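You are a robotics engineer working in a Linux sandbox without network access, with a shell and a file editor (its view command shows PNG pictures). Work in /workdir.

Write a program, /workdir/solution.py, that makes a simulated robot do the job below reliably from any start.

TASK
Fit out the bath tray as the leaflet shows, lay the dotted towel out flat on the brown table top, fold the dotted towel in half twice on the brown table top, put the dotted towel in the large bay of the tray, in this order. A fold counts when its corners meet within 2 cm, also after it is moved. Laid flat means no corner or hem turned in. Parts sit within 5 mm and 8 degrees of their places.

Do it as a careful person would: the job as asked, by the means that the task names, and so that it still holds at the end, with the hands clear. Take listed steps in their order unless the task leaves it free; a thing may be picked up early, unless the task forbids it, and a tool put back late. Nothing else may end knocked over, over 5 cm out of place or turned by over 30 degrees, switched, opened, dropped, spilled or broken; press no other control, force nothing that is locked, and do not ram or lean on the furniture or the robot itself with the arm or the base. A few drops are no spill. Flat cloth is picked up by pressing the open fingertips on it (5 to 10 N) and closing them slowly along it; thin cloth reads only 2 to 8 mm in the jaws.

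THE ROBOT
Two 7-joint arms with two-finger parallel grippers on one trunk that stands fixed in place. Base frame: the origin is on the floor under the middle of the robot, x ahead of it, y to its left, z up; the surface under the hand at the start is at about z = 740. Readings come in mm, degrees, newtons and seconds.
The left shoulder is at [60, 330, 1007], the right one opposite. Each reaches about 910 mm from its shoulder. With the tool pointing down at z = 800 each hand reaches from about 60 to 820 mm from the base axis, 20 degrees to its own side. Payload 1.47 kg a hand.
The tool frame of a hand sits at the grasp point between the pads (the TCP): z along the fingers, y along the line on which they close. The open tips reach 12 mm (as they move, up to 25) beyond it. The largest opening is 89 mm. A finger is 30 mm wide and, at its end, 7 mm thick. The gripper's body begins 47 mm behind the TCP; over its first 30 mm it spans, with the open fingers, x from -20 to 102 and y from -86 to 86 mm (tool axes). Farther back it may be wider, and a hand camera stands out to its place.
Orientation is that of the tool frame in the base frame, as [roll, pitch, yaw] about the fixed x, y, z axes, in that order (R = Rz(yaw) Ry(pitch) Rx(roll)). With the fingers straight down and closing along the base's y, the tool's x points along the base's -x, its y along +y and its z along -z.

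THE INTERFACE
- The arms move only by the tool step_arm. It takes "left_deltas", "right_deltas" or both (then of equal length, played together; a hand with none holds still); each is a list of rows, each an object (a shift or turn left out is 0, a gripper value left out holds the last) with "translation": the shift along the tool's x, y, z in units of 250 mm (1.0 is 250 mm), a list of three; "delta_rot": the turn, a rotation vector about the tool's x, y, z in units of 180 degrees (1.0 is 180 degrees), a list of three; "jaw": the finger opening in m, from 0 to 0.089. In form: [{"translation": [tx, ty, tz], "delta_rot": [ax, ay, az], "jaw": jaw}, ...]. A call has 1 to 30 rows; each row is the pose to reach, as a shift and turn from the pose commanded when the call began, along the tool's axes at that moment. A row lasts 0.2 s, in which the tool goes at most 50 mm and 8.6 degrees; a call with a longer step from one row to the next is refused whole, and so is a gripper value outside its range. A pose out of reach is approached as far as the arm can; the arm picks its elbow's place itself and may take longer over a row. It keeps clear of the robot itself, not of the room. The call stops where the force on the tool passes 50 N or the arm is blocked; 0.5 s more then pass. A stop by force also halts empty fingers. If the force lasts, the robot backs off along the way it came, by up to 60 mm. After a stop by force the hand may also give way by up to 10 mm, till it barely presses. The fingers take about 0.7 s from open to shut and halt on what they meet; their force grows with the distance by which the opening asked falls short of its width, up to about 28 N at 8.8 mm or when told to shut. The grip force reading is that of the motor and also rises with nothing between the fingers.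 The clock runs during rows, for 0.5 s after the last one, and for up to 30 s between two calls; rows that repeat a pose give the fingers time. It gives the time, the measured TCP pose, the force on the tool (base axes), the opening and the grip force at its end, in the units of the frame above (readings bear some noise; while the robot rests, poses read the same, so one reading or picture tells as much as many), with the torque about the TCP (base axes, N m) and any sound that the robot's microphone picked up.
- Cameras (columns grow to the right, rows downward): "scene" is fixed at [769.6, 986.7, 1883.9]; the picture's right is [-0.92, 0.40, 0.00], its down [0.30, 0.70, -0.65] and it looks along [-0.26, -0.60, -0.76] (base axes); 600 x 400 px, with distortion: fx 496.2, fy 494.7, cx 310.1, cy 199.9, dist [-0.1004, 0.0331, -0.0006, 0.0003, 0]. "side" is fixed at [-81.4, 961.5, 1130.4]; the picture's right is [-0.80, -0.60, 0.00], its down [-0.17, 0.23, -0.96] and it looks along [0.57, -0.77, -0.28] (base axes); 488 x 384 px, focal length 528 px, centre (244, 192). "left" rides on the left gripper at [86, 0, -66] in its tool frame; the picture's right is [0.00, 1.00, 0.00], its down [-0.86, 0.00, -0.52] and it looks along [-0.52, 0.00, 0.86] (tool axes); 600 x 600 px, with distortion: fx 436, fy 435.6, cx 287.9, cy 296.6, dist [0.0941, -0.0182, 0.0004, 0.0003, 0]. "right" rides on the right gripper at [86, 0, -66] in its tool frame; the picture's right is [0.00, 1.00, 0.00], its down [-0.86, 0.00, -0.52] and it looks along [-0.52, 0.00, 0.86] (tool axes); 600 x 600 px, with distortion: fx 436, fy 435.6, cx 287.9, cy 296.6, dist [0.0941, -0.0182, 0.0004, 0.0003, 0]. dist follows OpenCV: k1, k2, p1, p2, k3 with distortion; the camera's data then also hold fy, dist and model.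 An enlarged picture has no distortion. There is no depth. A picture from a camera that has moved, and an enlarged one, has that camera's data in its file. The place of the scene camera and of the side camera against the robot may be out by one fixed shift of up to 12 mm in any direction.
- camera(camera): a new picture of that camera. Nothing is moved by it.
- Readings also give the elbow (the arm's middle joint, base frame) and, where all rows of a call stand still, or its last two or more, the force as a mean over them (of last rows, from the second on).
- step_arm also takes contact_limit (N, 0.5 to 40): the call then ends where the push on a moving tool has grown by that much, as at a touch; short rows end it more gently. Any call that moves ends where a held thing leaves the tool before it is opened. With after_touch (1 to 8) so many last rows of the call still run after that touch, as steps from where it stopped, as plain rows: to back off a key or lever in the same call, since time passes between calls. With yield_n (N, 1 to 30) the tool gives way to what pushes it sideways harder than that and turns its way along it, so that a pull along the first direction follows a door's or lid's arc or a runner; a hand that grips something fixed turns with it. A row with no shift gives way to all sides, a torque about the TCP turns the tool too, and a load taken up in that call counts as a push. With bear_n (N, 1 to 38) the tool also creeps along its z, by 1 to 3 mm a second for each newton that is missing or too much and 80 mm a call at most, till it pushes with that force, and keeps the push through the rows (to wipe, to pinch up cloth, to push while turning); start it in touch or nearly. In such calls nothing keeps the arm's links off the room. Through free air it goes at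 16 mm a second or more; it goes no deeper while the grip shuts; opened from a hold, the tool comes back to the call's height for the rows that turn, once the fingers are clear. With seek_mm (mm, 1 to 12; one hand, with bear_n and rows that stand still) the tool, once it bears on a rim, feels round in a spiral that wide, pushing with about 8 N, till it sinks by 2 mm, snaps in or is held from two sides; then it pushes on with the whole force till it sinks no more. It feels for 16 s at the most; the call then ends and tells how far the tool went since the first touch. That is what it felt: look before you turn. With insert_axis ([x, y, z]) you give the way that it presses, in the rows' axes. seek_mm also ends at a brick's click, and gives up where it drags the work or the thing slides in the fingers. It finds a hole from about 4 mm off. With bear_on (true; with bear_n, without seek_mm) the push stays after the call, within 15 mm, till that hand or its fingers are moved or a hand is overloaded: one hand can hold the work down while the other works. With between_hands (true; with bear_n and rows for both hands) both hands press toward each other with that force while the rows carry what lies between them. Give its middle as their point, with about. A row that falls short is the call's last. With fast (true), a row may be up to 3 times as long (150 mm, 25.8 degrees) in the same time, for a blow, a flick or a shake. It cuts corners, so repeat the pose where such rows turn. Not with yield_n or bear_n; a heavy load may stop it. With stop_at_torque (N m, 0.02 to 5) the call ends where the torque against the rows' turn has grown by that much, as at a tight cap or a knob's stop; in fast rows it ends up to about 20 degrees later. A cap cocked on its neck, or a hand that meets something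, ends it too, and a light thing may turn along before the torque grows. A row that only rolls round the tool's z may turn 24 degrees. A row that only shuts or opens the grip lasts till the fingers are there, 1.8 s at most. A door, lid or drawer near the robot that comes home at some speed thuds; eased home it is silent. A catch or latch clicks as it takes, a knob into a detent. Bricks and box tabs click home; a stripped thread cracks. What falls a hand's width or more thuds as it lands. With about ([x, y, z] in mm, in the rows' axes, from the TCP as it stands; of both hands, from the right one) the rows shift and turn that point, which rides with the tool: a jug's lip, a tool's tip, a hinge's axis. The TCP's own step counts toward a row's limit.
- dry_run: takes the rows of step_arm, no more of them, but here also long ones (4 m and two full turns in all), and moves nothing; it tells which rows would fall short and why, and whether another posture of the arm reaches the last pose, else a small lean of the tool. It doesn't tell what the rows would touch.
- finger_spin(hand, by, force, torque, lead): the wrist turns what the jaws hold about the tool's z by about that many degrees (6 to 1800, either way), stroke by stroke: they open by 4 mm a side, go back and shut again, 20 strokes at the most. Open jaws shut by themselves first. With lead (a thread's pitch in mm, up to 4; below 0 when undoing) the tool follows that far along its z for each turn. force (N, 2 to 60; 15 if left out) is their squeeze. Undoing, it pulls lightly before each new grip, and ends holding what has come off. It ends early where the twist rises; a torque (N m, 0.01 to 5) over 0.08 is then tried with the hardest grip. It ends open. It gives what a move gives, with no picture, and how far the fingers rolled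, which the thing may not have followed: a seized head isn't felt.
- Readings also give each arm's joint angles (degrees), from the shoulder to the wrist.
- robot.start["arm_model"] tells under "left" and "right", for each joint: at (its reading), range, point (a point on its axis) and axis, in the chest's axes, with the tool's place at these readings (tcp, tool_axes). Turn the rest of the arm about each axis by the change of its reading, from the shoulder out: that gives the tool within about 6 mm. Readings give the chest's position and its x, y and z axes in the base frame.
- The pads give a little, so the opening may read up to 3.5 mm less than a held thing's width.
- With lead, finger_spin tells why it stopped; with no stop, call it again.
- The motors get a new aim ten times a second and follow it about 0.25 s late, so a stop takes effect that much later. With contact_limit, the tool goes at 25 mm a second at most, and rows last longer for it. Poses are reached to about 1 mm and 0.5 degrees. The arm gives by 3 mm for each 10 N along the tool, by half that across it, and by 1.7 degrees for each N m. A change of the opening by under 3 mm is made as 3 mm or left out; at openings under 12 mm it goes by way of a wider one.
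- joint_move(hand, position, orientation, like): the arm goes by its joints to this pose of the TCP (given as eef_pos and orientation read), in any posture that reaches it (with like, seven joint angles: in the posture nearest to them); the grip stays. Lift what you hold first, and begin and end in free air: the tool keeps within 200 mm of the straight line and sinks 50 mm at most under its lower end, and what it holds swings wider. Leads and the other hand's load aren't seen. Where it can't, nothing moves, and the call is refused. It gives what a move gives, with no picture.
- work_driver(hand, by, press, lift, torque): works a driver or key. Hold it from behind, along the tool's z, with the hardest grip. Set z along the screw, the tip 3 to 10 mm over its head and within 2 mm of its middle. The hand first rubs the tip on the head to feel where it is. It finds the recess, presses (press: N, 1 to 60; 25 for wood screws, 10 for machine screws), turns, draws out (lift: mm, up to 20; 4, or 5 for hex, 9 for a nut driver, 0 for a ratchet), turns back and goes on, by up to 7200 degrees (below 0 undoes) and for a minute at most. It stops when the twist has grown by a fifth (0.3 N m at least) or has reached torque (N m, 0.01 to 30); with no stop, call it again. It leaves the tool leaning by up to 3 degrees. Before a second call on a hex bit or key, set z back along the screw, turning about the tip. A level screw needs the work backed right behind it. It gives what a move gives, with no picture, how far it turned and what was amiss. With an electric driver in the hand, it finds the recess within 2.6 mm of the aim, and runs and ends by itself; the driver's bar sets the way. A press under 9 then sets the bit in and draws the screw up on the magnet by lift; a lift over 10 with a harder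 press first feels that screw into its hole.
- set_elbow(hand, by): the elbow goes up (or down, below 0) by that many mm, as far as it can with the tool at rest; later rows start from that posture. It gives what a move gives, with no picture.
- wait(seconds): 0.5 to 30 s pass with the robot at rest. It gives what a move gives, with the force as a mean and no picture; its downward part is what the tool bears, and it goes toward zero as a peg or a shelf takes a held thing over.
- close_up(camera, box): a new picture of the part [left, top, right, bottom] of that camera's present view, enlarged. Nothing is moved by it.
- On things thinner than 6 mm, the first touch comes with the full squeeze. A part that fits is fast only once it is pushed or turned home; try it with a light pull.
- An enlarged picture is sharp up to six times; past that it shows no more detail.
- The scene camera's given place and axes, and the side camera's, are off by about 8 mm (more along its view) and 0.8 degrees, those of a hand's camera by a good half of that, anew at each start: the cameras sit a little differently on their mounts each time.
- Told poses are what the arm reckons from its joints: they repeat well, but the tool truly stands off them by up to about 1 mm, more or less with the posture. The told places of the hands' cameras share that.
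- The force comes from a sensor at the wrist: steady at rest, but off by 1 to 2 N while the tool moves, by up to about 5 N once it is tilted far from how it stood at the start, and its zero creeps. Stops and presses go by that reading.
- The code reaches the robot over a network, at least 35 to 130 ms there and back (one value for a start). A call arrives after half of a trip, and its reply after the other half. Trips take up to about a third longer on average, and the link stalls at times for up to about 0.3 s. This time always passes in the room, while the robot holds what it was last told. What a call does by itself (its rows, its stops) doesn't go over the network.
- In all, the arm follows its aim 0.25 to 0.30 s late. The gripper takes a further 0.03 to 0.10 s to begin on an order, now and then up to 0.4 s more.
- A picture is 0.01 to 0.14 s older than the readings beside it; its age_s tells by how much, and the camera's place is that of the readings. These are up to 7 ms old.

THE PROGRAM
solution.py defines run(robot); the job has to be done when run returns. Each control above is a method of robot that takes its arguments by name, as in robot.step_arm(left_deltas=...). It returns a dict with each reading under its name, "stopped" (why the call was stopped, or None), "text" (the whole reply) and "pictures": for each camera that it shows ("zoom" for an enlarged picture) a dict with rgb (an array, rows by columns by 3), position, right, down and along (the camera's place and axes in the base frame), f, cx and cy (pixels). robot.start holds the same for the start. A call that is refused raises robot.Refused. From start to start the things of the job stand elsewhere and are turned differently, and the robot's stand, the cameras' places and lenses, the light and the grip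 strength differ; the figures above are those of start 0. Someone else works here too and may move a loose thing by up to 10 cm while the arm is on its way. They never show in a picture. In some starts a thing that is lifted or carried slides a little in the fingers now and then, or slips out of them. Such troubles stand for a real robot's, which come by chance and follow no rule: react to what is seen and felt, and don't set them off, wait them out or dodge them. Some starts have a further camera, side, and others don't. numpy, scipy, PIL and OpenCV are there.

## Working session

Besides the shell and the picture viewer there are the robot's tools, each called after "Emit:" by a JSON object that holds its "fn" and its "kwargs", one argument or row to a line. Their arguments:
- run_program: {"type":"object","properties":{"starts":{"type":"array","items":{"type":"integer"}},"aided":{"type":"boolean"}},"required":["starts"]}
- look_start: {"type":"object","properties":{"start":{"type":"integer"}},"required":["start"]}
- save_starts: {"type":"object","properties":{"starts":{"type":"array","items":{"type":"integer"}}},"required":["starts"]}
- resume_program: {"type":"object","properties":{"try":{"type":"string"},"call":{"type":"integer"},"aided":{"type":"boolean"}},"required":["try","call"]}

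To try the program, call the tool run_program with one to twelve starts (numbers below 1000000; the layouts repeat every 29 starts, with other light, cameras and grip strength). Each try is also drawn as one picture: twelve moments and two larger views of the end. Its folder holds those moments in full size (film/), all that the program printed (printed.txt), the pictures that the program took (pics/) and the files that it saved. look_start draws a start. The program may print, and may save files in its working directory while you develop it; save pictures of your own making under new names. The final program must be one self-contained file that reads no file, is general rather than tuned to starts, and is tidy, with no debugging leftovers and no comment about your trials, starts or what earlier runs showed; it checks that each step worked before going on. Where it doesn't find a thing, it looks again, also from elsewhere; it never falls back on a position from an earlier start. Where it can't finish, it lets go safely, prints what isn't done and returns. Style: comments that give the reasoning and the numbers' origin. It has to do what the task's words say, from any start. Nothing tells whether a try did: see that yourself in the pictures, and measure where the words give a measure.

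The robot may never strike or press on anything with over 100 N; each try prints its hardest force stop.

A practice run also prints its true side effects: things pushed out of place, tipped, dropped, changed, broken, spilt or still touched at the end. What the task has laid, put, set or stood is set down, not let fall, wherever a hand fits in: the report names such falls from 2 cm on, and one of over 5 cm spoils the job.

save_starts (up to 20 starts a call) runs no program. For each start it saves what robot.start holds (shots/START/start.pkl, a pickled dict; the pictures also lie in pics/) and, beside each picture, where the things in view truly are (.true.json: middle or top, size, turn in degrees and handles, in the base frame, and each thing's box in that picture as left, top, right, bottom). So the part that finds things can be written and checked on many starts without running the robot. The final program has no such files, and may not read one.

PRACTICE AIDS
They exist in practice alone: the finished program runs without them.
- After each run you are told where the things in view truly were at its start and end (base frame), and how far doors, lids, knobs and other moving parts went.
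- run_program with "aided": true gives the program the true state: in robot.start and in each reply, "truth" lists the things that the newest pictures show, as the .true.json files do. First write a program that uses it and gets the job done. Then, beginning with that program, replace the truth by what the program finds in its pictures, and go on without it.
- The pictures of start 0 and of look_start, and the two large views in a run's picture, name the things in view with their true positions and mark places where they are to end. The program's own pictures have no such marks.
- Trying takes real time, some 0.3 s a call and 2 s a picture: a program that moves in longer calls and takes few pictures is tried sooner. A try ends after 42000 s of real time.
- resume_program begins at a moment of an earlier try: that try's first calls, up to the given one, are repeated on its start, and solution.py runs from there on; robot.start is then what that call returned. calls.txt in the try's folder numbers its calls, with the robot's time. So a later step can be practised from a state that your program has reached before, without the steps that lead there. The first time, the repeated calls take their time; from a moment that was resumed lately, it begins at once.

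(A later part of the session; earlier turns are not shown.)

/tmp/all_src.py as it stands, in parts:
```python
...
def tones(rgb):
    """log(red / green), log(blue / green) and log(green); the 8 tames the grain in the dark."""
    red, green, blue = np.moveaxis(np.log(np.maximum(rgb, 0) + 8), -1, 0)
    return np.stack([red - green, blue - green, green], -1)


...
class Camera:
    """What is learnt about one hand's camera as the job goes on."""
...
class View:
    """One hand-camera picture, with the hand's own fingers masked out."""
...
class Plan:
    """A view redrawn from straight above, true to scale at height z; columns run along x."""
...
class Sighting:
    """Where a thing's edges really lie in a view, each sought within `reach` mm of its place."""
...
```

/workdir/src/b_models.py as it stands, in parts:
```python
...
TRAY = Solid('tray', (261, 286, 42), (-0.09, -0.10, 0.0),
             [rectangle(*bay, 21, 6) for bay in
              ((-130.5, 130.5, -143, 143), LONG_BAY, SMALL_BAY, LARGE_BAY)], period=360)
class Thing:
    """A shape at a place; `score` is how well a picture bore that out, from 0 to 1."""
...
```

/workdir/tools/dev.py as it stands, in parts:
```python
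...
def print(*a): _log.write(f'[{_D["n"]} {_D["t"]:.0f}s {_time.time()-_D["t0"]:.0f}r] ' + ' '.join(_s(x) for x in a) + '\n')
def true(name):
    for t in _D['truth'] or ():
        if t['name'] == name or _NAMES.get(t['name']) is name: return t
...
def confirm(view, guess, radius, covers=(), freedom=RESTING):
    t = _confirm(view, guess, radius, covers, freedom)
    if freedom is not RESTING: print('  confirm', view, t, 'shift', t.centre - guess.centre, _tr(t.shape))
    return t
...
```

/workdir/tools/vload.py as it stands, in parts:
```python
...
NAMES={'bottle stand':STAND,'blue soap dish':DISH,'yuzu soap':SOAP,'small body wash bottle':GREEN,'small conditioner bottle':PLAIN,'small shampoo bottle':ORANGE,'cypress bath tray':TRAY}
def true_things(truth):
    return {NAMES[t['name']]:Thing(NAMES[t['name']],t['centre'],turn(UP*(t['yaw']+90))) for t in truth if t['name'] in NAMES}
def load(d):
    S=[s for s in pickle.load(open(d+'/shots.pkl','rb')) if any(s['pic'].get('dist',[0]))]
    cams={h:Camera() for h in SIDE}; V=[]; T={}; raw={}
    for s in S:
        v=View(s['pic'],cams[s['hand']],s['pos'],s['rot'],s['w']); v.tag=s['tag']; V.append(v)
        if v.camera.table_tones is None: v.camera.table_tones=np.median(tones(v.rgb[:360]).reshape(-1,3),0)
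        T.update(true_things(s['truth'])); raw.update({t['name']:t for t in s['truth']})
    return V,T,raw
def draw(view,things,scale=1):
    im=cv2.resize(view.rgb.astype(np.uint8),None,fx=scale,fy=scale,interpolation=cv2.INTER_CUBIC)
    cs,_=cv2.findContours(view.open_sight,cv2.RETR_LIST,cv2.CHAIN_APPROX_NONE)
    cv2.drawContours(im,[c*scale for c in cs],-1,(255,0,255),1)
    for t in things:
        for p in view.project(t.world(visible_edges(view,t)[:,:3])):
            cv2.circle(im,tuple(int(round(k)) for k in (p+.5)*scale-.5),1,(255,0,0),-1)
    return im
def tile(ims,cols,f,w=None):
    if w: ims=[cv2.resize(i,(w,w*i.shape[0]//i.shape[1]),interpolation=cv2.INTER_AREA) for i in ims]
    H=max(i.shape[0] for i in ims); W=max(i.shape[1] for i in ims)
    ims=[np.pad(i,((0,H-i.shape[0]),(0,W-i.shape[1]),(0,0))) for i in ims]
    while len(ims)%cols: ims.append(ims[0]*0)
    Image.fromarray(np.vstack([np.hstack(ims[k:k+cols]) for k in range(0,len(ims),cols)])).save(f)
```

```bash
cd /workdir && cat src/f_parts.py src/z_run.py tools/dev.py tools/vload.py tools/brief.py tools/sheet.py
```

```text
# ---------------------------------------------------------------------------------------------
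# Fitting out the tray
# ---------------------------------------------------------------------------------------------

# The leaflet's steps in its order: the part, what it goes into, where its middle then is in
# that thing's axes, and how deep it goes in.
LEAFLET_STEPS = ((STAND, TRAY, (47.1, 108, 10), 36),
                 (GREEN, STAND, (-HOLE_PITCH, 0, 20), 50),
                 (PLAIN, STAND, (0, 0, 20), 50),
                 (ORANGE, STAND, (HOLE_PITCH, 0, 20), 50),
                 (DISH, TRAY, (-78.4, 108, 10), 36),
                 (SOAP, DISH, (0, 0, 32), 6))

# How far below a part's top the fingertips go: 3 to 5 mm less than it stands proud when seated.
GRIP_DEPTH = {STAND: 11, DISH: 11, SOAP: 16, GREEN: 35, PLAIN: 35, ORANGE: 35}
HELD = (2, 2, 0.5, 0.3, 0.3, 0.5)       # how far a part may be from where the jaws took it
LOOSE = (5, 5, 8, 4, 4, 4)              # lets a part that sits badly show it


def carried(hand, grasp, part, goal):
    """The pose at which a part, taken with this grasp, stands at the goal."""
    spin = goal.axes @ part.axes.T
    place = goal.centre + spin @ (grasp[:3] - part.centre)
    return in_range(hand, pose_from(place, spin @ tool_axes(grasp), 0))


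def backed_off(pose, distance):
    return shifted(pose, -distance * tool_axes(pose)[:, 2])


def hover_over(grasp):
    """Above the grasp, with the open fingertips higher than any part."""
    pose = backed_off(grasp, 45)
    return lifted_to(pose, max(pose[2], TABLE + 135))


class Fitter:
    """Puts the six parts into the tray.

    Only the right hand reaches the tray and mostly only the left one the parts, so the left
    hand sets each part down where the right one can take it.
    """

    def __init__(self, cell):
        self.cell = cell

    # Planning ----------------------------------------------------------------------------------

    def awkwardness(self, hand, pose, shape, points):
        """A cost for having the open hand round a part at this pose; infinite if it cannot be."""
        if not (reachable(hand, pose) and reachable(hand, shifted(hover_over(pose), 70 * UP))):
            return np.inf
        opening = shape.size[1] + 14
        gap = min(clearance(pose, opening, points), clearance(hover_over(pose), OPEN, points),
                  clearance(pose, opening, self.cell.leaflet) - 10)
        on_cloth = clearance(pose, opening, self.cell.heap) < 3
        return np.inf if gap < 2 else (3 * max(14 - gap, 0) + 25 * on_cloth
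                                       + 0.08 * abs(wrist_roll(hand, pose)))

    def grasps(self, hand, part, may_lean):
        """Costs and poses for taking an upright part across its width, cheapest first."""
        shape = part.shape
        points = self.cell.obstacles(shape)
        headings = part.yaw + np.arange(0, 360, shape.period or 15)
        pitches = (0, 12, -12, 24, -24, 36, -36) if may_lean else [0]
        rolls = (0, 8, -8, 16, -16, 24, -24) if may_lean and shape.period else [0]
        offsets = (0, 24, -24) if shape is STAND else [0]
        found = []
        for heading, pitch, roll, offset in grid(headings, pitches, rolls, offsets):
            axes = turn(UP * heading) @ turn([roll, 0, 0]) @ tool_axes([0, 0, 0, 0, pitch, 0])
            pad = part.world([offset, 0, shape.size[2] / 2 - GRIP_DEPTH[shape] + 6])
            if shape in (STAND, DISH) and may_lean:
                pad[2] -= 8         # room to spare on the table, for the higher of two tilted pads
            place = pad - axes[:, 2] * (tip_length(shape.size[1]) - 6)
            pose = in_range(hand, pose_from(place, axes, 0))
            cost = self.awkwardness(hand, pose, shape, points)
            if cost < np.inf:
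                found.append((cost + abs(pitch) + 2 * abs(roll) + abs(offset) / 2, pose))
        return sorted(found, key=lambda pair: pair[0])[:12]

    def cheapest(self, hand, grasps, part, goals, points):
        """The best pair of a grasp and one of these goals, or None."""
        best = (np.inf, None)
        for (cost, grasp), goal in itertools.product(grasps, goals):
            if cost < best[0]:
                put = carried(hand, grasp, part, goal)
                cost += self.awkwardness(hand, put, part.shape, points)
                best = min(best, (cost, (grasp, goal)), key=lambda pair: pair[0])
        return best[1]

    def plan_fitting(self, part, seat, base):
        goals = [seat.moved(0, UP * spin) for spin in range(0, 360, part.shape.period or 15)]
        points = self.cell.obstacles(part.shape, base, TRAY)
        return self.cheapest('right', self.grasps('right', part, False)[:4], part, goals, points)

    def free_places(self, shape, *hands):
        """Ways to stand a part on bare table within reach of these hands, roomiest first."""
        cell = self.cell
        points = np.vstack([cell.obstacles(shape), cell.heap])
        tree = cKDTree(points[:, :2])
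        spots = grid(np.arange(max(cell.table_edge + 45, 300), 720, 15), np.arange(-240, 600, 15))
        for hand in hands:
            spots = spots[norm(spots - shoulder(hand)[:2]) < 670]
        room = np.minimum(tree.query(spots)[0], spots[:, 0] - cell.table_edge + 10)
        merit = np.minimum(room, 115) - 0.04 * norm(spots - cell.things[TRAY].centre[:2])
        for spot in spots[np.argsort(-merit)[:60]]:
            for yaw in sorted(range(-150, 181, 30), key=abs):
                place = Thing.on_table(shape, spot, turn(UP * yaw))
                outline = place.skin[:, :2]
                if tree.query(outline)[0].min() > 14 and outline[:, 0].min() > cell.table_edge + 15:
                    yield place

    def plan_hand_over(self, part, seat, base):
        points = self.cell.obstacles(part.shape)
        for hand in SIDE:
            grasps = self.grasps(hand, part, True)
            for place in self.free_places(part.shape, hand, 'right') if grasps else ():
                plan = self.cheapest(hand, grasps, part, [place], points)
                if plan and self.plan_fitting(place, seat, base):
                    return hand, *plan
        raise Trouble(f'no hand can take the {part.shape.name} where it stands')

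    # Handling ----------------------------------------------------------------------------------

    def pick(self, hand, part, grasp):
        """Look once more from just above, then take the part and lift it."""
        cell, shape = self.cell, part.shape
        cell.park(OTHER[hand])
        cell.travel(hand, hover_over(grasp), OPEN)
        if not cell.recheck(cell.look(hand), shape):
            del cell.things[shape]
            raise Trouble(f'the {shape.name} is no longer where it was')
        seen = cell.things[shape]
        if norm(seen.skin - part.skin).max() > 10:
            raise Trouble(f'the {shape.name} has moved')
        grasp, width = carried(hand, grasp, part, seen), shape.size[1]
        points = np.vstack([cell.obstacles(shape), cell.heap])
        opening = next((width + spare for spare in (30, 22) if
                        clearance(grasp, width + spare, points) > 4), width + 14)
        cell.grip(opening, hand)
        cell.move({hand: backed_off(grasp, GRIP_DEPTH[shape] + 18)})
        if cell.glide({hand: grasp}, step=5, contact_limit=8):
            raise Trouble(f'the fingers met something on their way round the {shape.name}')
        self.align(hand, grasp)
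        cell.grip(0, hand)
        if not -5 < cell.opening(hand) - width < 9:
            raise Trouble(f'the jaws did not close on the {shape.name}')
        self.note_grip(hand, cell.things.pop(shape))
        cell.move({hand: shifted(cell.pose(hand), 25 * UP)})

    def note_grip(self, hand, part):
        """The jaws centre a part between them, and square a flat-sided one to themselves."""
        axes = self.cell.axes(hand)
        if part.shape.period:
            part = part.moved(0, UP * wrap(angle_of(axes[:, 1]) - part.yaw, 90))
        centre = (part.centre - self.cell.place(hand)) @ axes
        if abs(axes[2, 1]) < 0.05:
            centre[1] = 0
        self.cell.loads[hand] = Thing(part.shape, centre, axes.T @ part.axes)

    def align(self, hand, pose):
        """Close the last millimetre: readings are ten times finer than a single move."""
        for _ in range(4):
            miss = pose - self.cell.pose(hand)
            if norm(miss[:2]) < 0.25 and abs(miss[2]) < 0.6 and norm(miss[3:]) < 0.2:
                return
            self.cell.move({hand: pose})

    def lower(self, hand, put, slow_until=0):
        """Lower the load till it bears; gives how far above `put` that was.

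        Slow rows at the end (and at a tight mouth) keep the late stop under some 12 N.
        """
        top = self.cell.place(hand)[2] - put[2]
        heights = np.unique([*np.arange(top - 1.5, top - slow_until, -1.5),
                             *np.arange(2, top - slow_until, 5), 0.5, -1, -2.5])[::-1]
        path = [shifted(put, height * UP) for height in heights]
        self.cell.play({hand: path}, [None] * len(path), contact_limit=6)
        return self.cell.place(hand)[2] - put[2]

    def let_go(self, hand, part):
        """Open a little, rise along the fingers, and note where the part should now be."""
        cell = self.cell
        if cell.opening(hand) < 8:
            raise Trouble(f'the {part.shape.name} slipped out')
        cell.grip(min(cell.opening(hand) + 16, OPEN), hand)
        del cell.loads[hand]
        cell.things[part.shape] = part
        pose = cell.pose(hand)
        cell.move({hand: [backed_off(pose, 45), hover_over(pose)]}, step=25)

    def set_down(self, hand, place):
        cell = self.cell
        put = carried(hand, cell.pose(hand), cell.load_at(hand, cell.pose(hand)), place)
        cell.travel(hand, shifted(put, 25 * UP))
        self.lower(hand, put)
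        self.let_go(hand, place)

    def insert(self, seat, base, depth):
        """Put the right hand's part into its seat, which leaves under 1 mm of play a side.

        Part and seat are measured in one picture, so what is left of the camera's error
        cancels. It is taken from over the large bay, as the part would hide its seat.
        """
        cell = self.cell
        relative = cell.things[base].local(seat.centre), cell.things[base].axes.T @ seat.axes
        put = carried('right', cell.pose('right'), cell.load_at('right', cell.pose('right')), seat)
        aside = cell.things[TRAY].axes @ [-10, -60, depth + 24]
        cell.travel('right', shifted(put, aside))
        view, pose = cell.look('right'), cell.pose('right')
        part = confirm(view, cell.load_at('right', pose), 5, freedom=HELD)
        if not cell.recheck(view, base):
            raise Trouble(f'the {base.name} is no longer where it was')
        holder = cell.things[base]
        seat = Thing(part.shape, holder.world(relative[0]), holder.axes @ relative[1])
        put = carried('right', pose, part, seat)
        mouth = (depth + 3) * UP
        cell.move({'right': [shifted(put, mouth + 15 * UP), shifted(put, mouth)]})
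        nudges = [size * toward(angle) for size in (1.1, 2.2) for angle in range(0, 360, 60)]
        for nudge in at_height([(0, 0), *nudges], 0):
            self.align('right', shifted(put, mouth + nudge))
            if self.lower('right', shifted(put, nudge), 7) < 3:
                return self.let_go('right', seat.moved(nudge))
            cell.move({'right': shifted(put, mouth + nudge)})
        raise Trouble(f'the {part.shape.name} does not go in')

    # The steps ---------------------------------------------------------------------------------

    def is_seated(self, seat):
        """Judge from a fresh picture; the task allows 5 mm and 8 degrees."""
        cell = self.cell
        view = cell.look_at('right', at_height(seat.centre, TABLE + 56), 190, 180)
        part = confirm(view, cell.things[seat.shape], 8, cell.covers(seat.shape), LOOSE)
        return (is_sure(part) and norm(part.centre - seat.centre) < 4.5
                and part.axes[2, 2] > np.cos(np.radians(5)) and cell.recheck(view, seat.shape))

    def find(self, shape):
        cell = self.cell
        for lookouts, hand in itertools.product((LOOKOUTS, MORE_LOOKOUTS), SIDE):
            cell.park(OTHER[hand])
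            views = [cell.look_from(hand, *lookout) for lookout in lookouts[hand]]
            if cell.spot(views, shape, UPRIGHT):
                return
        raise Trouble(f'the {shape.name} was not found')

    def advance(self, shape, base, place, depth):
        """Do the next thing for this part; tells if it is now in its seat."""
        cell = self.cell
        if shape not in cell.things:
            self.find(shape)
        part, holder = cell.things[shape], cell.things[base]
        seat = Thing(shape, holder.world(place), holder.axes)
        plan = self.plan_fitting(part, seat, base)
        if plan:
            self.pick('right', part, plan[0])
            self.insert(plan[1], base, depth)
            holder = cell.things[base]
            cell.things[shape].axes = holder.axes
            return self.is_seated(Thing(shape, holder.world(place), holder.axes))
        hand, grasp, spot = self.plan_hand_over(part, seat, base)
        self.pick(hand, part, grasp)
        self.set_down(hand, spot)
        return False

    def recover(self):
        """Empty the hands and lift them clear."""
        cell = self.cell
        for hand in SIDE:
            if hand in cell.loads and cell.opening(hand) > 8:
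                self.set_down(hand, next(self.free_places(cell.loads[hand].shape, hand)))
            cell.loads.pop(hand, None)
            if cell.place(hand)[2] < TABLE + 130:
                cell.grip(min(cell.opening(hand) + 14, OPEN), hand)
                cell.glide({hand: hover_over(cell.pose(hand))})

    def fit_out(self):
        for step in LEAFLET_STEPS:
            for _ in range(8):
                try:
                    if self.advance(*step):
                        break
                except Trouble as trouble:
                    print(f'Trying again: {trouble}.')
                    self.recover()
            else:
                raise Trouble(f'the {step[0].name} is not in its place')


def run(robot):
    cell = Cell(robot)
    try:
        cell.survey()
        Fitter(cell).fit_out()
    except Trouble as trouble:
        print(f'Not done: {trouble}.')

# ---- development logging (never part of the final file)
import os as _os, sys as _sys, time as _time, pickle as _pickle, traceback as _tb
START = int(_os.getcwd().split('start')[-1].split('_')[0]) if 'start' in _os.getcwd() else 0
_log = open('log.txt', 'w', buffering=1); _D = dict(n=0, truth=None, t0=_time.time(), t=0, views=0, cell=None)
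np.set_printoptions(precision=1, suppress=True, linewidth=250)
_NAMES = {'bottle stand': STAND, 'blue soap dish': DISH, 'yuzu soap': SOAP, 'small body wash bottle': GREEN, 'small conditioner bottle': PLAIN, 'small shampoo bottle': ORANGE, 'cypress bath tray': TRAY}
def _s(a):
    if isinstance(a, Thing): return f'<{a.shape.name} {_s(a.centre)} y{a.yaw:.1f} t{np.degrees(np.arccos(np.clip(a.axes[2,2],-1,1))):.1f} s{a.score:.2f}>'
    if isinstance(a, (Solid, Bottle)): return a.name
    if isinstance(a, View): return f'view{a.number}'
    if isinstance(a, np.ndarray): return f'array{a.shape}' if a.size > 24 else _s(a.tolist())
    if isinstance(a, (list, tuple)): return '[' + ','.join(_s(x) for x in a) + ']'
    if isinstance(a, dict): return '{' + ','.join(f'{_s(k)}:{_s(v)}' for k, v in a.items()) + '}'
    if isinstance(a, (float, np.floating)): return f'{a:.1f}'
    return str(a)[:300] if not isinstance(a, str) else a
def print(*a): _log.write(f'[{_D["n"]} {_D["t"]:.0f}s {_time.time()-_D["t0"]:.0f}r] ' + ' '.join(_s(x) for x in a) + '\n')
def true(name):
    for t in _D['truth'] or ():
        if t['name'] == name or _NAMES.get(t['name']) is name: return t
def _tr(shape):
    t = true(shape)
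    return f"true{_s(t['centre'])} y{t['yaw']+90} t{t['tilt']}" if t else ''
def _wrap(owner, name, after=None, quiet=False):
    f = getattr(owner, name)
    def g(self, *a, **k):
        if not quiet: print('>', name, *a, *([k] if k else []))
        r = f(self, *a, **k)
        if after: after(self, r, *a, **k)
        return r
    setattr(owner, name, g)
def _called(self, r, control, **k):
    _D['n'] += 1; _D['t'] = r.get('time_s', _D['t']); _D['cell'] = self
    if r.get('truth'): _D['truth'] = r['truth']
    if control != 'camera':
        hs = [h for h in SIDE if h + '_deltas' in k or k.get('hand') == h]
        print('  .', control[:5], *[f"{h[0]}{len(k.get(h+'_deltas',[]))} {_s(self.pose(h))} F{_s(self.force(h))} w{self.opening(h)} g{self.readings[h+'_finger_force']:.0f} q{[round(v) for v in self.readings[h+'_joint angles']]}".replace(', ', ',') for h in hs])
        for h in getattr(self, 'loads', ()):
            t = true(self.loads[h].shape)
            if t: print('  . load off', (np.array(t['centre']) - self.load_at(h, self.pose(h)).centre) @ self.axes(h), 'tilt', t['tilt'])
    if r.get('stopped'): print('  . stopped:', r['stopped'][:110])
def _looked(self, v, hand):
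    v.number = _D['views']; _D['views'] += 1
    _os.makedirs('views', exist_ok=True)
    pic = dict(v.picture); pic['rgb'] = cv2.imencode('.png', pic['rgb'])[1]
    _pickle.dump(dict(pic=pic, hand=hand, pos=self.place(hand), rot=self.axes(hand), w=self.opening(hand), mount=v.camera.mount, tones=v.camera.table_tones, truth=_D['truth'], n=_D['n'],
                      things={k.name: (t.centre, t.axes) for k, t in self.things.items()}, loads={h: (t.shape.name, t.centre, t.axes) for h, t in self.loads.items()}), open(f'views/{v.number}.pkl', 'wb'))
    print('  look', hand, v)
def save_state(cell):
    _pickle.dump(dict(cams={h: (c.mount, c.table_tones) for h, c in cell.cameras.items()}, things={k.name: (t.centre, t.axes) for k, t in cell.things.items()}, leaflet=cell.leaflet, heap=cell.heap, edge=cell.table_edge), open('state.pkl', 'wb'))
def load_state(cell, f):
    s = _pickle.load(open(f, 'rb')); by = {k.name: k for k in _NAMES.values()}
    for h, (m, t) in s['cams'].items(): cell.cameras[h].mount, cell.cameras[h].table_tones = m, t
    cell.things = {by[n]: Thing(by[n], *v) for n, v in s['things'].items()}; cell.leaflet, cell.heap, cell.table_edge = s['leaflet'], s['heap'], s['edge']
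_wrap(Arms, 'call', _called, True); _wrap(Cell, 'look', _looked, True)
_wrap(Cell, 'recheck', lambda s, r, v, k: print('  recheck', r, s.things[k], _tr(k)), True)
_wrap(Cell, 'spot', lambda s, r, v, k, rests: print('  spot', k, s.things.get(k), _tr(k)), True)
_wrap(Cell, 'survey', lambda s, r: (save_state(s), print('surveyed', {h: c.mount for h, c in s.cameras.items()}, 'edge', s.table_edge, 'leaflet', s.leaflet[[0, 29], :2], *[f'\n      {_s(t)} {_tr(k)}' for k, t in s.things.items()])))
for _n in ('pick', 'set_down', 'insert', 'find', 'recover'): _wrap(Fitter, _n)
_wrap(Fitter, 'lower', lambda s, r, *a: print('  lowered to', r), True)
_wrap(Fitter, 'fit_out', lambda s, r: (save_state(s.cell), print('FITTED')), True)
_wrap(Fitter, 'is_seated', lambda s, r, seat: print('SEATED' if r else 'NOT SEATED', seat, _tr(seat.shape)), True)
_confirm = confirm
def confirm(view, guess, radius, covers=(), freedom=RESTING):
    t = _confirm(view, guess, radius, covers, freedom)
    if freedom is not RESTING: print('  confirm', view, t, 'shift', t.centre - guess.centre, _tr(t.shape))
    return t
#HOOKS
_run = run
def run(robot):
    _D['truth'] = robot.start.get('truth')
    try: _run(robot)
    except Exception: print(_tb.format_exc()); _sys.stdout.write('EXC\n')
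    print('END')
import pickle,glob,time,sys,os
src=''.join(open(f).read() for f in sorted(glob.glob('/workdir/src/[a-y]_*.py')))
open('/tmp/all_src.py','w').write(src)
exec(compile(src,'/tmp/all_src.py','exec'))
from PIL import Image
NAMES={'bottle stand':STAND,'blue soap dish':DISH,'yuzu soap':SOAP,'small body wash bottle':GREEN,'small conditioner bottle':PLAIN,'small shampoo bottle':ORANGE,'cypress bath tray':TRAY}
def true_things(truth):
    return {NAMES[t['name']]:Thing(NAMES[t['name']],t['centre'],turn(UP*(t['yaw']+90))) for t in truth if t['name'] in NAMES}
def load(d):
    S=[s for s in pickle.load(open(d+'/shots.pkl','rb')) if any(s['pic'].get('dist',[0]))]
    cams={h:Camera() for h in SIDE}; V=[]; T={}; raw={}
    for s in S:
        v=View(s['pic'],cams[s['hand']],s['pos'],s['rot'],s['w']); v.tag=s['tag']; V.append(v)
        if v.camera.table_tones is None: v.camera.table_tones=np.median(tones(v.rgb[:360]).reshape(-1,3),0)
        T.update(true_things(s['truth'])); raw.update({t['name']:t for t in s['truth']})
    return V,T,raw
def draw(view,things,scale=1):
    im=cv2.resize(view.rgb.astype(np.uint8),None,fx=scale,fy=scale,interpolation=cv2.INTER_CUBIC)
    cs,_=cv2.findContours(view.open_sight,cv2.RETR_LIST,cv2.CHAIN_APPROX_NONE)
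    cv2.drawContours(im,[c*scale for c in cs],-1,(255,0,255),1)
    for t in things:
        for p in view.project(t.world(visible_edges(view,t)[:,:3])):
            cv2.circle(im,tuple(int(round(k)) for k in (p+.5)*scale-.5),1,(255,0,0),-1)
    return im
def tile(ims,cols,f,w=None):
    if w: ims=[cv2.resize(i,(w,w*i.shape[0]//i.shape[1]),interpolation=cv2.INTER_AREA) for i in ims]
    H=max(i.shape[0] for i in ims); W=max(i.shape[1] for i in ims)
    ims=[np.pad(i,((0,H-i.shape[0]),(0,W-i.shape[1]),(0,0))) for i in ims]
    while len(ims)%cols: ims.append(ims[0]*0)
    Image.fromarray(np.vstack([np.hstack(ims[k:k+cols]) for k in range(0,len(ims),cols)])).save(f)
#!/usr/bin/env python3
import sys,re
for f in sys.argv[1:]:
    print('#',f); out=''
    for l in open(f):
        if l.startswith('['): out+='\n'+l.strip()
        elif re.match(r'\s+(left|right) \[',l):
            m=re.match(r'\s+(\w)\w+ (\[.*?\]) F (\[.*?\]) w (\S+) g (\S+)',l)
            out+=f' | {m[1]} {[round(v) for v in eval(m[2])[:4]]} F{[round(v) for v in eval(m[3])]} w{m[4]} g{round(float(m[5]))}'.replace(', ',',')
        elif 'stopped' in l: out+='\n  '+l.strip()[9:110]
        elif 'towel' in l or 'headings' in l: pass
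        else: out+='\n'+l.rstrip()[:150]
    print('\n'.join(x for x in out.split('\n') if x and 'touch' not in x[:14] and 'look' not in x[:12]))
#!/usr/bin/env python3
"""sheet.py out cols cellw files..."""
import sys,os
from PIL import Image,ImageDraw
out,cols,w=sys.argv[1],int(sys.argv[2]),int(sys.argv[3]); fs=sys.argv[4:]
ims=[Image.open(f).convert('RGB') for f in fs]
h=max(int(i.height*w/i.width) for i in ims)
S=Image.new('RGB',(cols*w,h*((len(ims)+cols-1)//cols)))
for k,(i,f) in enumerate(zip(ims,fs)):
    i=i.resize((w,int(i.height*w/i.width)),Image.LANCZOS); d=ImageDraw.Draw(i)
    p=f.split('/'); t=(p[1]+' ' if p[0]=='runs' else '')+os.path.basename(f)[:-4]
    d.rectangle([0,0,6*len(t)+4,12],fill=(0,0,0)); d.text((2,0),t,fill=(255,255,0))
    S.paste(i,(k%cols*w,k//cols*h))
S.save(out)
```

View /workdir/start0/pics/000_scene.png

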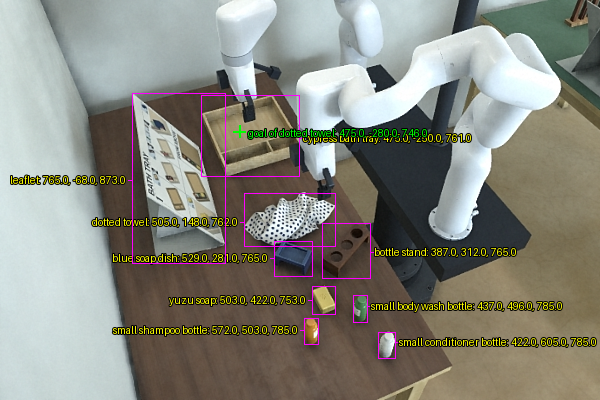

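```bash
cd /workdir && ls runs | tr '\n' ' ' && sed -n '/surveyed/,$p' runs/007_start22/log.txt | cut -c1-190 | head -120
```

```text
003_start0 004_start18 004_start26 004_start3 005_start1 005_start15 005_start18 005_start2 005_start20 005_start25 005_start26 005_start3 006_start10 006_start14 006_start17 006_start2 006_start20 006_start21 006_start23 006_start24 006_start26 006_start4 006_start7 006_start9 007_start10 007_start2 007_start22 007_start24 [26 62s 195r] surveyed {left:[0.4,0.8,3.1,-0.5,-0.2,0.1],right:[-0.0,-1.0,4.9,0.1,0.2,0.0]} edge 398.0 leaflet [[769.1,-304.7],[746.9,118.7]] 
      <tray [574.4,-455.8,761.0] y-0.1 t0.0 s0.80> true[575.0,-450.0,761.0] y0.0 t0 
      <soap [689.3,264.0,753.0] y9.3 t0.0 s1.30> true[689.0,264.0,753.0] y189.0 t0 
      <soap dish [497.0,81.2,765.0] y-39.8 t0.0 s1.06> true[497.0,82.0,765.0] y140.0 t0 
      <green bottle [536.6,283.1,785.0] y78.5 t0.0 s1.12> true[537.0,283.0,785.0] y-3.0 t0 
      <orange bottle [688.8,29.9,785.0] y1.4 t0.0 s0.99> true[689.0,30.0,785.0] y193.0 t0 
      <white bottle [804.0,296.1,785.0] y-18.3 t0.0 s1.20> true[804.0,296.0,785.0] y66.0 t0 
      <bottle stand [528.4,180.8,765.0] y-2.4 t0.0 s0.65> true[528.0,181.0,765.0] y-2.0 t0
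[26 62s 195r] > pick right <bottle stand [528.4,180.8,765.0] y-2.4 t0.0 s0.65> [504.4,181.8,801.3,-182.4,0.0,0.0]
[27 69s 209r]   . step_ r13 [502.6,182.2,873.9,-182.1,-0.1,-0.1] F[0.2,0.0,0.0] w88.8 g0 q[30,53,36,60,-30,75,64]
[28 69s 211r]   look right view11
[28 69s 211r]   recheck True <bottle stand [527.9,176.2,765.0] y-2.3 t0.0 s0.64> true[528.0,181.0,765.0] y-2.0 t0
[29 70s 213r]   . step_ r1 [502.8,181.8,873.7,-182.1,-0.1,-0.2] F[0.2,-0.3,-0.1] w73.9 g0 q[30,53,36,61,-30,75,64]
[30 72s 216r]   . step_ r1 [504.4,177.7,831.2,-182.5,0.1,0.1] F[0.0,0.1,-0.2] w73.9 g0 q[27,56,38,65,-33,69,66]
[31 74s 221r]   . step_ r6 [504.1,177.1,800.8,-182.0,0.0,0.0] F[0.0,0.1,0.0] w73.9 g0 q[27,58,37,66,-34,66,66]
[32 76s 226r]   . step_ r1 [504.4,177.1,801.2,-182.5,0.1,-0.0] F[0.1,0.3,0.0] w73.9 g0 q[27,58,36,67,-33,66,67]
[33 76s 228r]   . step_ r1 [503.5,177.6,801.2,-182.0,0.1,-0.0] F[0.0,0.0,-0.4] w73.9 g0 q[27,57,37,67,-33,66,66]
[34 77s 231r]   . step_ r1 [504.4,176.9,800.9,-182.5,-0.4,0.2] F[0.0,0.1,-0.5] w73.9 g0 q[27,58,37,66,-33,66,66]
[35 78s 232r]   . step_ r1 [503.4,177.3,801.3,-182.0,-0.0,-0.0] F[-0.1,0.2,-0.3] w73.9 g0 q[27,57,36,67,-33,66,66]
[36 80s 238r]   . step_ r1 [503.5,177.4,801.7,-182.0,-0.0,-0.3] F[-0.1,0.0,0.0] w52.1 g24 q[28,58,36,66,-33,66,66]
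[37 81s 241r]   . step_ r1 [503.5,177.0,826.4,-182.0,-0.0,-0.3] F[-0.2,0.2,-0.8] w52.1 g24 q[28,56,37,65,-32,69,66]
[37 81s 241r]   . load off [0.1,-0.0,-0.3] tilt 0
[37 81s 241r] > insert <bottle stand [621.7,-347.9,771.0] y-0.1 t0.0 s0.00> tray 36
[38 85s 254r]   . step_ r18 [585.8,-408.2,868.2,-180.3,0.1,-0.6] F[0.2,0.1,-0.2] w52.1 g24 q[-40,21,35,111,-16,52,3]
[38 85s 254r]   . load off [-0.3,-0.7,3.5] tilt 3
[39 85s 255r]   look right view12
[39 85s 255r]   confirm view12 <bottle stand [609.5,-412.3,829.9] y0.8 t1.0 s0.32> shift [-0.8,-3.6,-1.7] true[609.0,-408.0,828.0] y0.0 t3
[39 85s 259r]   recheck False <tray [574.4,-455.8,761.0] y-0.1 t0.0 s0.80> true[575.0,-450.0,761.0] y0.0 t0
[39 85s 259r] Trying again: the tray is no longer where it was.
[39 85s 259r] > recover
[39 85s 259r] > set_down right <bottle stand [473.0,-45.0,765.0] y60.0 t0.0 s0.00>
[40 93s 280r]   . step_ r13 [460.8,-65.8,828.9,-119.8,0.4,0.2] F[0.1,0.0,-0.8] w52.1 g24 q[-18,21,52,125,-24,44,-10]
[40 93s 280r]   . load off [-0.6,0.1,3.4] tilt 3
[41 96s 287r]   . step_ r9 [460.0,-65.8,803.0,-119.8,0.4,0.0] F[0.2,-0.1,0.4] w52.1 g24 q[-14,24,49,125,-28,42,-7]
[41 96s 287r]   . load off [0.8,0.2,1.4] tilt 0
[41 96s 287r]   . stopped: stopped in row 9 (right hand): the force on the tool changed by as much as was asked; the commanded pose now l
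[41 96s 287r]   lowered to 1.3
[42 97s 289r]   . step_ r1 [460.1,-65.6,803.0,-120.3,0.2,-0.5] F[0.0,-0.1,-0.3] w67.9 g0 q[-14,25,48,125,-28,42,-6]
[42 97s 289r]   . load off [0.4,-0.9,1.2] tilt 0
[43 99s 293r]   . step_ r4 [459.7,-66.2,874.8,-120.3,0.2,-0.5] F[0.3,-0.2,-0.3] w67.9 g0 q[-20,15,56,122,-16,50,-14]
[43 99s 293r] > pick right <bottle stand [473.0,-45.0,765.0] y60.0 t0.0 s0.00> [473.0,-45.0,801.3,-120.0,0.0,0.0]
[44 101s 297r]   . step_ r1 [472.5,-45.3,874.6,-119.8,-0.1,0.2] F[0.0,-0.2,-0.4] w88.8 g0 q[-16,20,54,117,-20,52,-11]
[45 101s 298r]   look right view13
[45 101s 298r]   recheck True <bottle stand [476.9,-46.9,765.0] y60.1 t0.0 s0.63> true[472.0,-44.0,765.0] y60.0 t0
[46 102s 300r]   . step_ r1 [472.9,-44.2,874.5,-119.8,-0.1,0.2] F[0.4,0.0,-0.5] w82.1 g0 q[-16,20,54,117,-20,52,-11]
[47 104s 303r]   . step_ r1 [476.9,-46.5,831.3,-119.8,0.1,-0.0] F[0.5,-0.2,-0.2] w82.1 g0 q[-12,25,49,118,-26,48,-8]
[48 106s 307r]   . step_ r6 [476.6,-47.1,801.1,-119.8,0.1,-0.0] F[0.3,-0.1,-0.2] w82.1 g0 q[-9,28,46,119,-30,44,-5]
[49 106s 309r]   . step_ r1 [476.7,-47.2,801.2,-119.8,0.1,-0.0] F[0.4,-0.2,-0.2] w82.1 g0 q[-10,28,46,119,-30,44,-5]
[50 107s 311r]   . step_ r1 [478.0,-46.4,801.1,-120.3,-0.4,0.1] F[0.6,-0.2,0.0] w82.1 g0 q[-9,29,46,119,-29,44,-5]
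[51 108s 313r]   . step_ r1 [476.6,-47.3,801.1,-119.8,0.1,-0.0] F[0.2,0.0,-0.1] w82.1 g0 q[-9,28,46,119,-30,44,-5]
[52 109s 314r]   . step_ r1 [476.8,-47.0,801.5,-119.9,0.1,-0.0] F[0.2,0.0,-0.4] w82.1 g0 q[-9,28,46,119,-30,44,-5]
[53 111s 320r]   . step_ r1 [476.8,-47.0,802.3,-119.8,0.1,0.0] F[0.6,0.2,-0.2] w52.1 g24 q[-10,28,46,119,-29,44,-6]
[54 112s 324r]   . step_ r1 [477.1,-47.4,825.9,-119.8,0.1,0.0] F[0.4,0.1,-0.6] w52.1 g24 q[-13,26,50,119,-28,47,-7]
[54 112s 324r]   . load off [0.2,-0.3,-0.4] tilt 0
[54 112s 324r] > insert <bottle stand [621.7,-347.9,771.0] y-0.1 t0.0 s0.00> tray 36
[55 116s 333r]   . step_ r13 [610.8,-408.3,867.8,-180.2,0.2,-0.3] F[0.2,0.1,-0.3] w52.1 g24 q[-36,26,32,104,-17,55,4]
[55 116s 333r]   . load off [-0.0,-0.5,6.5] tilt 0
[56 116s 334r]   look right view14
[56 116s 334r]   confirm view14 <bottle stand [610.7,-410.4,831.3] y-0.3 t0.1 s0.27> shift [-0.3,-1.9,0.8] true[611.0,-408.0,824.0] y0.0 t0
[56 116s 338r]   recheck False <tray [574.4,-455.8,761.0] y-0.1 t0.0 s0.80> true[575.0,-450.0,761.0] y0.0 t0
[56 116s 338r] Trying again: the tray is no longer where it was.
[56 116s 338r] > recover
[56 116s 338r] > set_down right <bottle stand [473.0,-45.0,765.0] y60.0 t0.0 s0.00>
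[57 123s 362r]   . step_ r13 [472.5,-44.2,840.4,-119.9,-0.1,0.3] F[0.5,0.2,-0.5] w0.0 g15 q[-13,24,51,119,-25,48,-8]
[57 123s 362r]   . load off [-91.3,-266.6,659.7] tilt 143
[57 123s 362r]   . stopped: stopped in row 13 (right hand): the held thing left the tool; the commanded pose is now the measured one
[57 123s 362r] Not done: the move was stopped: stopped in row 13 (right hand): the held thing left the tool; the commanded pose is now the measured one.
[57 123s 362r] END
```

```bash
cd /workdir && grep -h "load off" runs/007_*/log.txt | sed 's/.*load off//' | sort | uniq -c | sort -k2 | awk '{printf "%s%s%s; ", $2,$3,$4}' ; echo
cat >> tools/vload.py <<'EOF'
BY={k.name:k for k in NAMES.values()}
def view_of(d,n,cams=None):
    s=pickle.load(open(f'/workdir/runs/{d}/views/{n}.pkl','rb'))
    pic=dict(s['pic']); pic['rgb']=cv2.imdecode(pic['rgb'],1)
    if cams is None: c=Camera(); c.mount=s['mount']
    else: c=cams[s['hand']]
    c.table_tones=s['tones']
    v=View(pic,c,s['pos'],s['rot'],s['w']); v.s=s; v.number=n
    v.things={BY[k]:Thing(BY[k],*t) for k,t in s['things'].items()}
    v.true=true_things(s['truth'] or []); v.raw={t['name']:t for t in s['truth'] or []}
    v.loads={h:Thing(BY[t[0]],s['pos']+s['rot']@t[1],s['rot']@t[2]) for h,t in s['loads'].items() if h==s['hand']}
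    return v
np.set_printoptions(precision=2,suppress=True,linewidth=200)
EOF
cat > /tmp/t1.py <<'EOF'
exec(open('/workdir/tools/vload.py').read())
ims=[]
for d in ('007_start22','007_start2'):
  for n in (8,9,10,12,14):
    v=view_of(d,n)
    if v.s['hand']!='right': continue
    cov=[l.skin for l in v.loads.values()]
    t=confirm(v,v.things[TRAY],30,cov)
    sh=Sighting(v,t,1,cov).share_in_sight
    print(d,n,t.centre,round(t.score,2),round(sh,2),round(t.score/max(sh,.01),2), v.true.get(TRAY) and v.true[TRAY].centre)
    if d=='007_start22': ims.append(draw(v,[t]+list(v.loads.values())))
tile(ims,3,'/tmp/v/a.png',450)
EOF
python3 /tmp/t1.py
```

```text
[-0.0,-0.0,0.4]tilt0; [-0.0,-0.2,6.7]tilt0; [-0.0,-0.2,6.8]tilt0; [-0.0,-0.5,6.5]tilt0; [-0.2,-0.2,-0.2]tilt0; [-0.2,0.4,-0.1]tilt0; [-0.3,-0.0,0.3]tilt0; [-0.3,-0.7,3.5]tilt3; [-0.4,-0.0,0.3]tilt0; [-0.6,0.1,3.4]tilt3; [-4.5,-0.2,0.1]tilt0; [-4.5,0.0,0.1]tilt0; [-4.5,0.2,-0.4]tilt1; [-4.6,-0.6,-0.1]tilt0; [-4.7,0.6,-0.0]tilt0; [-4.7,0.7,0.1]tilt0; [-4.8,-0.1,-2.4]tilt0; [-4.8,0.2,-0.7]tilt1; [-5.0,0.0,-0.5]tilt0; [-5.0,0.6,0.4]tilt0; [-5.0,1.1,-0.4]tilt0; [-5.1,0.7,-0.3]tilt0; [-5.1,0.7,0.4]tilt0; [-5.1,0.8,-0.1]tilt0; [-5.1,1.0,-0.2]tilt0; [-5.3,0.4,-0.0]tilt0; [-5.3,1.1,-0.0]tilt0; [-5.4,-0.0,0.1]tilt0; [-5.5,0.8,-0.3]tilt0; [-5.7,0.9,-0.1]tilt0; [-5.7,0.9,-0.2]tilt0; [-5.7,0.9,0.0]tilt0; [-5.9,0.3,0.3]tilt0; [-5.9,0.5,-0.3]tilt0; [-5.9,0.7,0.0]tilt0; [-5.9,0.7,0.2]tilt0; [-6.0,0.0,-0.1]tilt0; [-6.0,0.3,-0.3]tilt0; [-6.1,0.1,-0.1]tilt0; [-6.8,0.8,-0.3]tilt0; [-7.0,0.3,0.2]tilt0; [-7.2,0.1,0.1]tilt0; [-7.5,0.3,-0.4]tilt0; [-7.7,0.5,-0.1]tilt0; [-7.8,0.5,0.0]tilt0; [-91.3,-266.6,659.7]tilt143; [0.0,0.4,0.5]tilt0; [0.1,-0.0,-0.3]tilt0; [0.2,-0.3,-0.4]tilt0; [0.2,-0.6,-2.1]tilt0; [0.2,-0.7,-0.0]tilt0; [0.4,-0.1,6.4]tilt0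; [0.4,-0.9,1.2]tilt0; [0.5,0.1,-0.1]tilt0; [0.5,0.4,-0.2]tilt1; [0.6,-0.2,0.1]tilt0; [0.6,-0.3,-0.3]tilt0; [0.6,-0.4,-0.1]tilt0; [0.6,0.5,0.1]tilt0; [0.7,0.2,0.2]tilt0; [0.8,-0.0,-0.4]tilt0; [0.8,-0.5,-0.2]tilt0; [0.8,0.2,1.4]tilt0; [0.8,0.6,0.3]tilt0; [0.9,-0.0,-0.4]tilt0; [0.9,0.3,0.2]tilt0; [0.9,0.6,0.3]tilt0; [1.0,0.2,0.2]tilt0; [1.0,0.3,-0.0]tilt0; [1.0,0.4,-0.5]tilt0; [1.1,0.2,-0.0]tilt0; [1.1,0.3,-0.1]tilt0; [1.1,0.3,0.5]tilt0; [1.2,-0.1,0.3]tilt0; [1.3,-0.2,-0.6]tilt1; [1.3,-0.3,0.0]tilt0; [1.3,0.2,-0.1]tilt0; [1.3,0.3,-0.5]tilt0; [1.3,0.3,0.4]tilt0; [1.3,0.3,0.5]tilt0; [1.4,-0.2,-0.3]tilt0; [1.4,0.0,-0.1]tilt0; [1.4,0.4,-0.3]tilt0; [1.6,0.0,0.3]tilt0; [1.7,-0.0,0.4]tilt0; [1.9,-0.3,0.4]tilt0; [2.0,0.4,0.3]tilt0; [2.3,0.7,-2.3]tilt0; [7.9,0.3,0.2]tilt0; [8.3,0.4,0.0]tilt0; [8.4,0.3,0.5]tilt0; [8.4,0.4,-0.0]tilt0; [8.5,-0.2,-0.0]tilt0; [8.5,0.5,0.2]tilt0; [8.5,0.6,-0.1]tilt0; [8.6,-0.1,-0.4]tilt0; [8.6,-0.2,0.1]tilt0; [8.6,0.3,0.0]tilt0; [8.7,-0.2,-0.5]tilt0; [8.7,0.3,-0.6]tilt0; [8.7,0.3,0.0]tilt0; [8.8,0.0,-0.1]tilt0; [8.8,0.8,0.2]tilt0; [8.9,-0.0,-0.1]tilt0; [8.9,-0.1,0.5]tilt0; [8.9,0.5,-0.1]tilt0; [8.9,0.5,0.0]tilt0; [9.0,-0.2,5.5]tilt3; [9.0,0.5,0.1]tilt0; [9.0,0.6,0.1]tilt0; [9.0,0.8,-0.1]tilt0; [9.1,-0.4,0.6]tilt0; [9.1,0.3,5.3]tilt0; [9.2,0.5,5.2]tilt0; [9.3,-0.1,0.2]tilt0; [9.3,0.4,0.4]tilt0; [9.4,0.1,0.2]tilt0; [9.4,0.2,0.2]tilt1; [9.4,0.7,-0.2]tilt0; [9.4,1.0,0.3]tilt0; [9.4,1.1,0.0]tilt0; 
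007_start22 8 [ 579.14 -445.52  761.  ] 0.53 0.64 0.84 [ 575. -450.  761.]
007_start22 9 [ 580.91 -452.6   761.  ] 0.59 0.7 0.83 [ 575. -450.  761.]
007_start22 10 [ 574.2  -454.96  761.  ] 0.45 0.52 0.88 [ 575. -450.  761.]
007_start22 12 [ 580.82 -455.59  761.  ] 0.07 0.07 0.99 [ 575. -450.  761.]
007_start22 14 [ 574.04 -455.3   761.  ] 0.13 0.13 1.01 [ 575. -450.  761.]
007_start2 8 [ 374.67 -249.48  761.  ] 0.74 0.57 1.31 [ 375. -250.  761.]
007_start2 9 [ 375.28 -249.43  761.  ] 0.96 0.73 1.32 [ 375. -250.  761.]
007_start2 10 [ 374.76 -250.48  761.  ] 0.73 0.57 1.26 [ 375. -250.  761.]
007_start2 12 [ 344.4  -280.51  761.  ] 0.0 0.0 0.0 None
007_start2 14 [ 374.66 -250.57  761.  ] 0.28 0.19 1.46 [ 375. -250.  761.]
```

View /tmp/v/a.png

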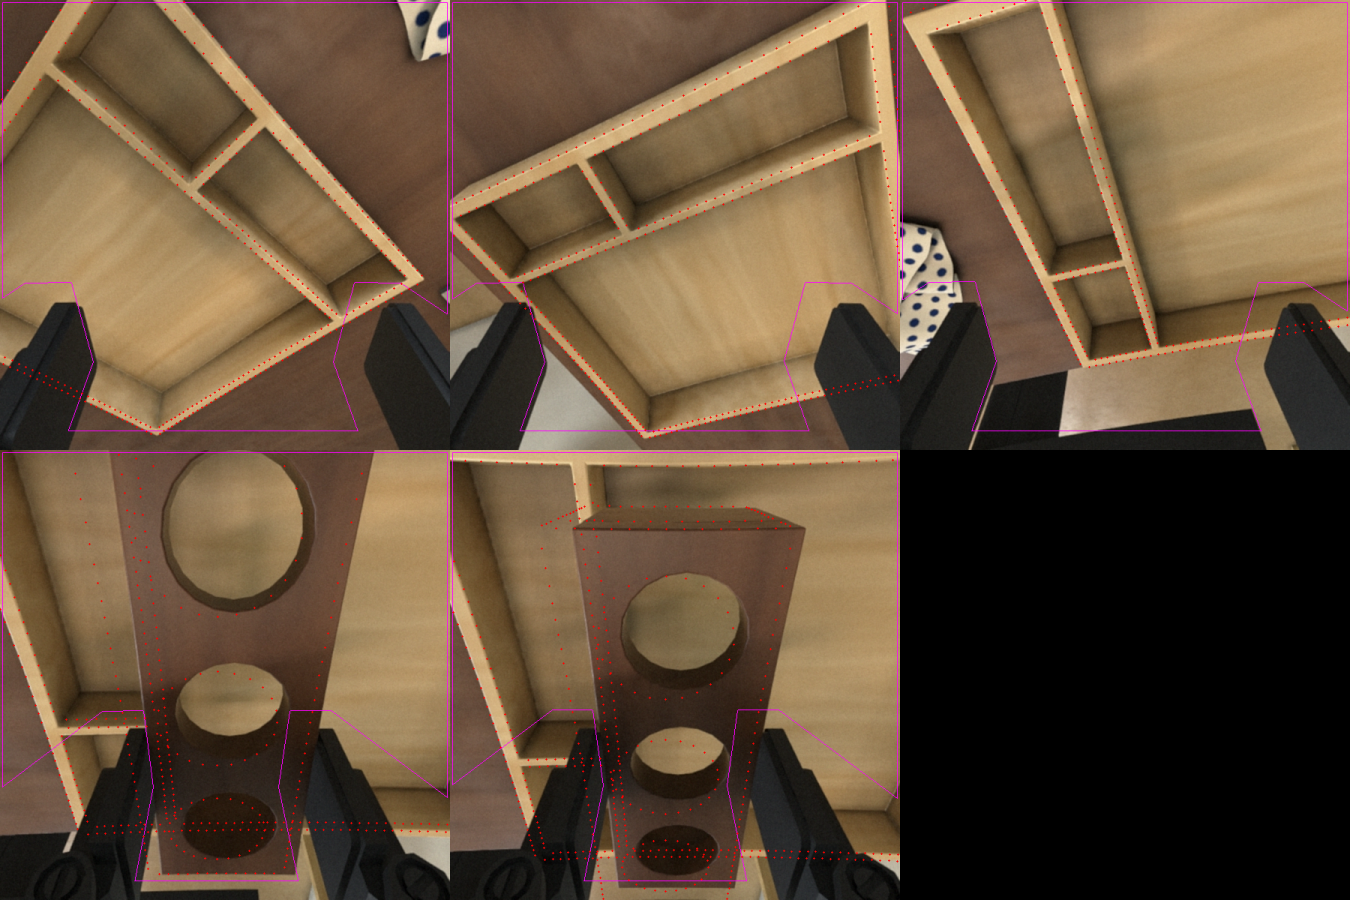

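```bash
cd /workdir && cat > /tmp/t2.py <<'EOF'
exec(open('/workdir/tools/vload.py').read())
def tray_tone(v,t):
    p=Plan(v,t.centre[:2]-130,t.centre[:2]+130,782,2)
    return np.median(p.tones[p.seen],0) if p.seen.mean()>.4 else None
for d in sorted(glob.glob('/workdir/runs/006_*')):
    V,T,raw=load(d)
    r=[tray_tone(v,T[TRAY]) for v in V]; r=[x for x in r if x is not None]
    print(d[-8:],*r[:3])
for d in (2,10,22,24):
    v=view_of(f'007_start{d}',0); w=view_of(f'007_start{d}',9)
    print(d,tray_tone(v,w.true[TRAY]),tray_tone(w,w.true[TRAY]),v.camera.table_tones)
EOF
python3 /tmp/t2.py
```

```text
_start10 [-0.07 -0.08  0.56] [-0.06 -0.09  0.56] [-0.07 -0.09  0.44]
_start14 [-0.05 -0.08  0.52] [-0.05 -0.09  0.44] [-0.06 -0.09  0.39]
_start17 [-0.04 -0.04  0.47] [-0.04 -0.06  0.21] [-0.04 -0.04  0.45]
6_start2 [-0.06 -0.09  0.64] [-0.07 -0.1   0.39] [-0.06 -0.11  0.46]
_start20 [-0.08 -0.07  0.54] [-0.08 -0.07  0.52] [-0.09 -0.08  0.37]
_start21 [-0.02 -0.06  0.29] [-0.02 -0.06  0.16] [-0.01 -0.08 -0.04]
_start23 [-0.04 -0.06  0.45] [-0.04 -0.06  0.4 ] [-0.05 -0.07  0.15]
_start24 [-0.04 -0.06  0.49] [-0.05 -0.06  0.38] [-0.04 -0.06  0.55]
_start26 [-0.08 -0.05  0.42] [-0.08 -0.06  0.37] [-0.08 -0.08  0.25]
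6_start4 [-0.02 -0.07  0.36] [-0.02 -0.07  0.41] [-0.02 -0.08  0.29]
6_start7 [-0.03 -0.05  0.42] [-0.03 -0.04  0.3 ] [-0.04 -0.07  0.09]
6_start9 [-0.05 -0.04  0.49] [-0.05 -0.06  0.25] [-0.05 -0.04  0.41]
2 [-0.08 -0.09  0.72] [-0.08 -0.11  0.56] [ 0.18 -0.17  4.34]
10 [-0.08 -0.09  0.63] [-0.08 -0.1   0.65] [ 0.27 -0.24  4.53]
22 [-0.02 -0.07  0.34] [-0.02 -0.08  0.14] [ 0.21 -0.28  4.75]
24 [-0.07 -0.07  0.63] [-0.08 -0.09  0.59] [ 0.22 -0.2   4.49]
```

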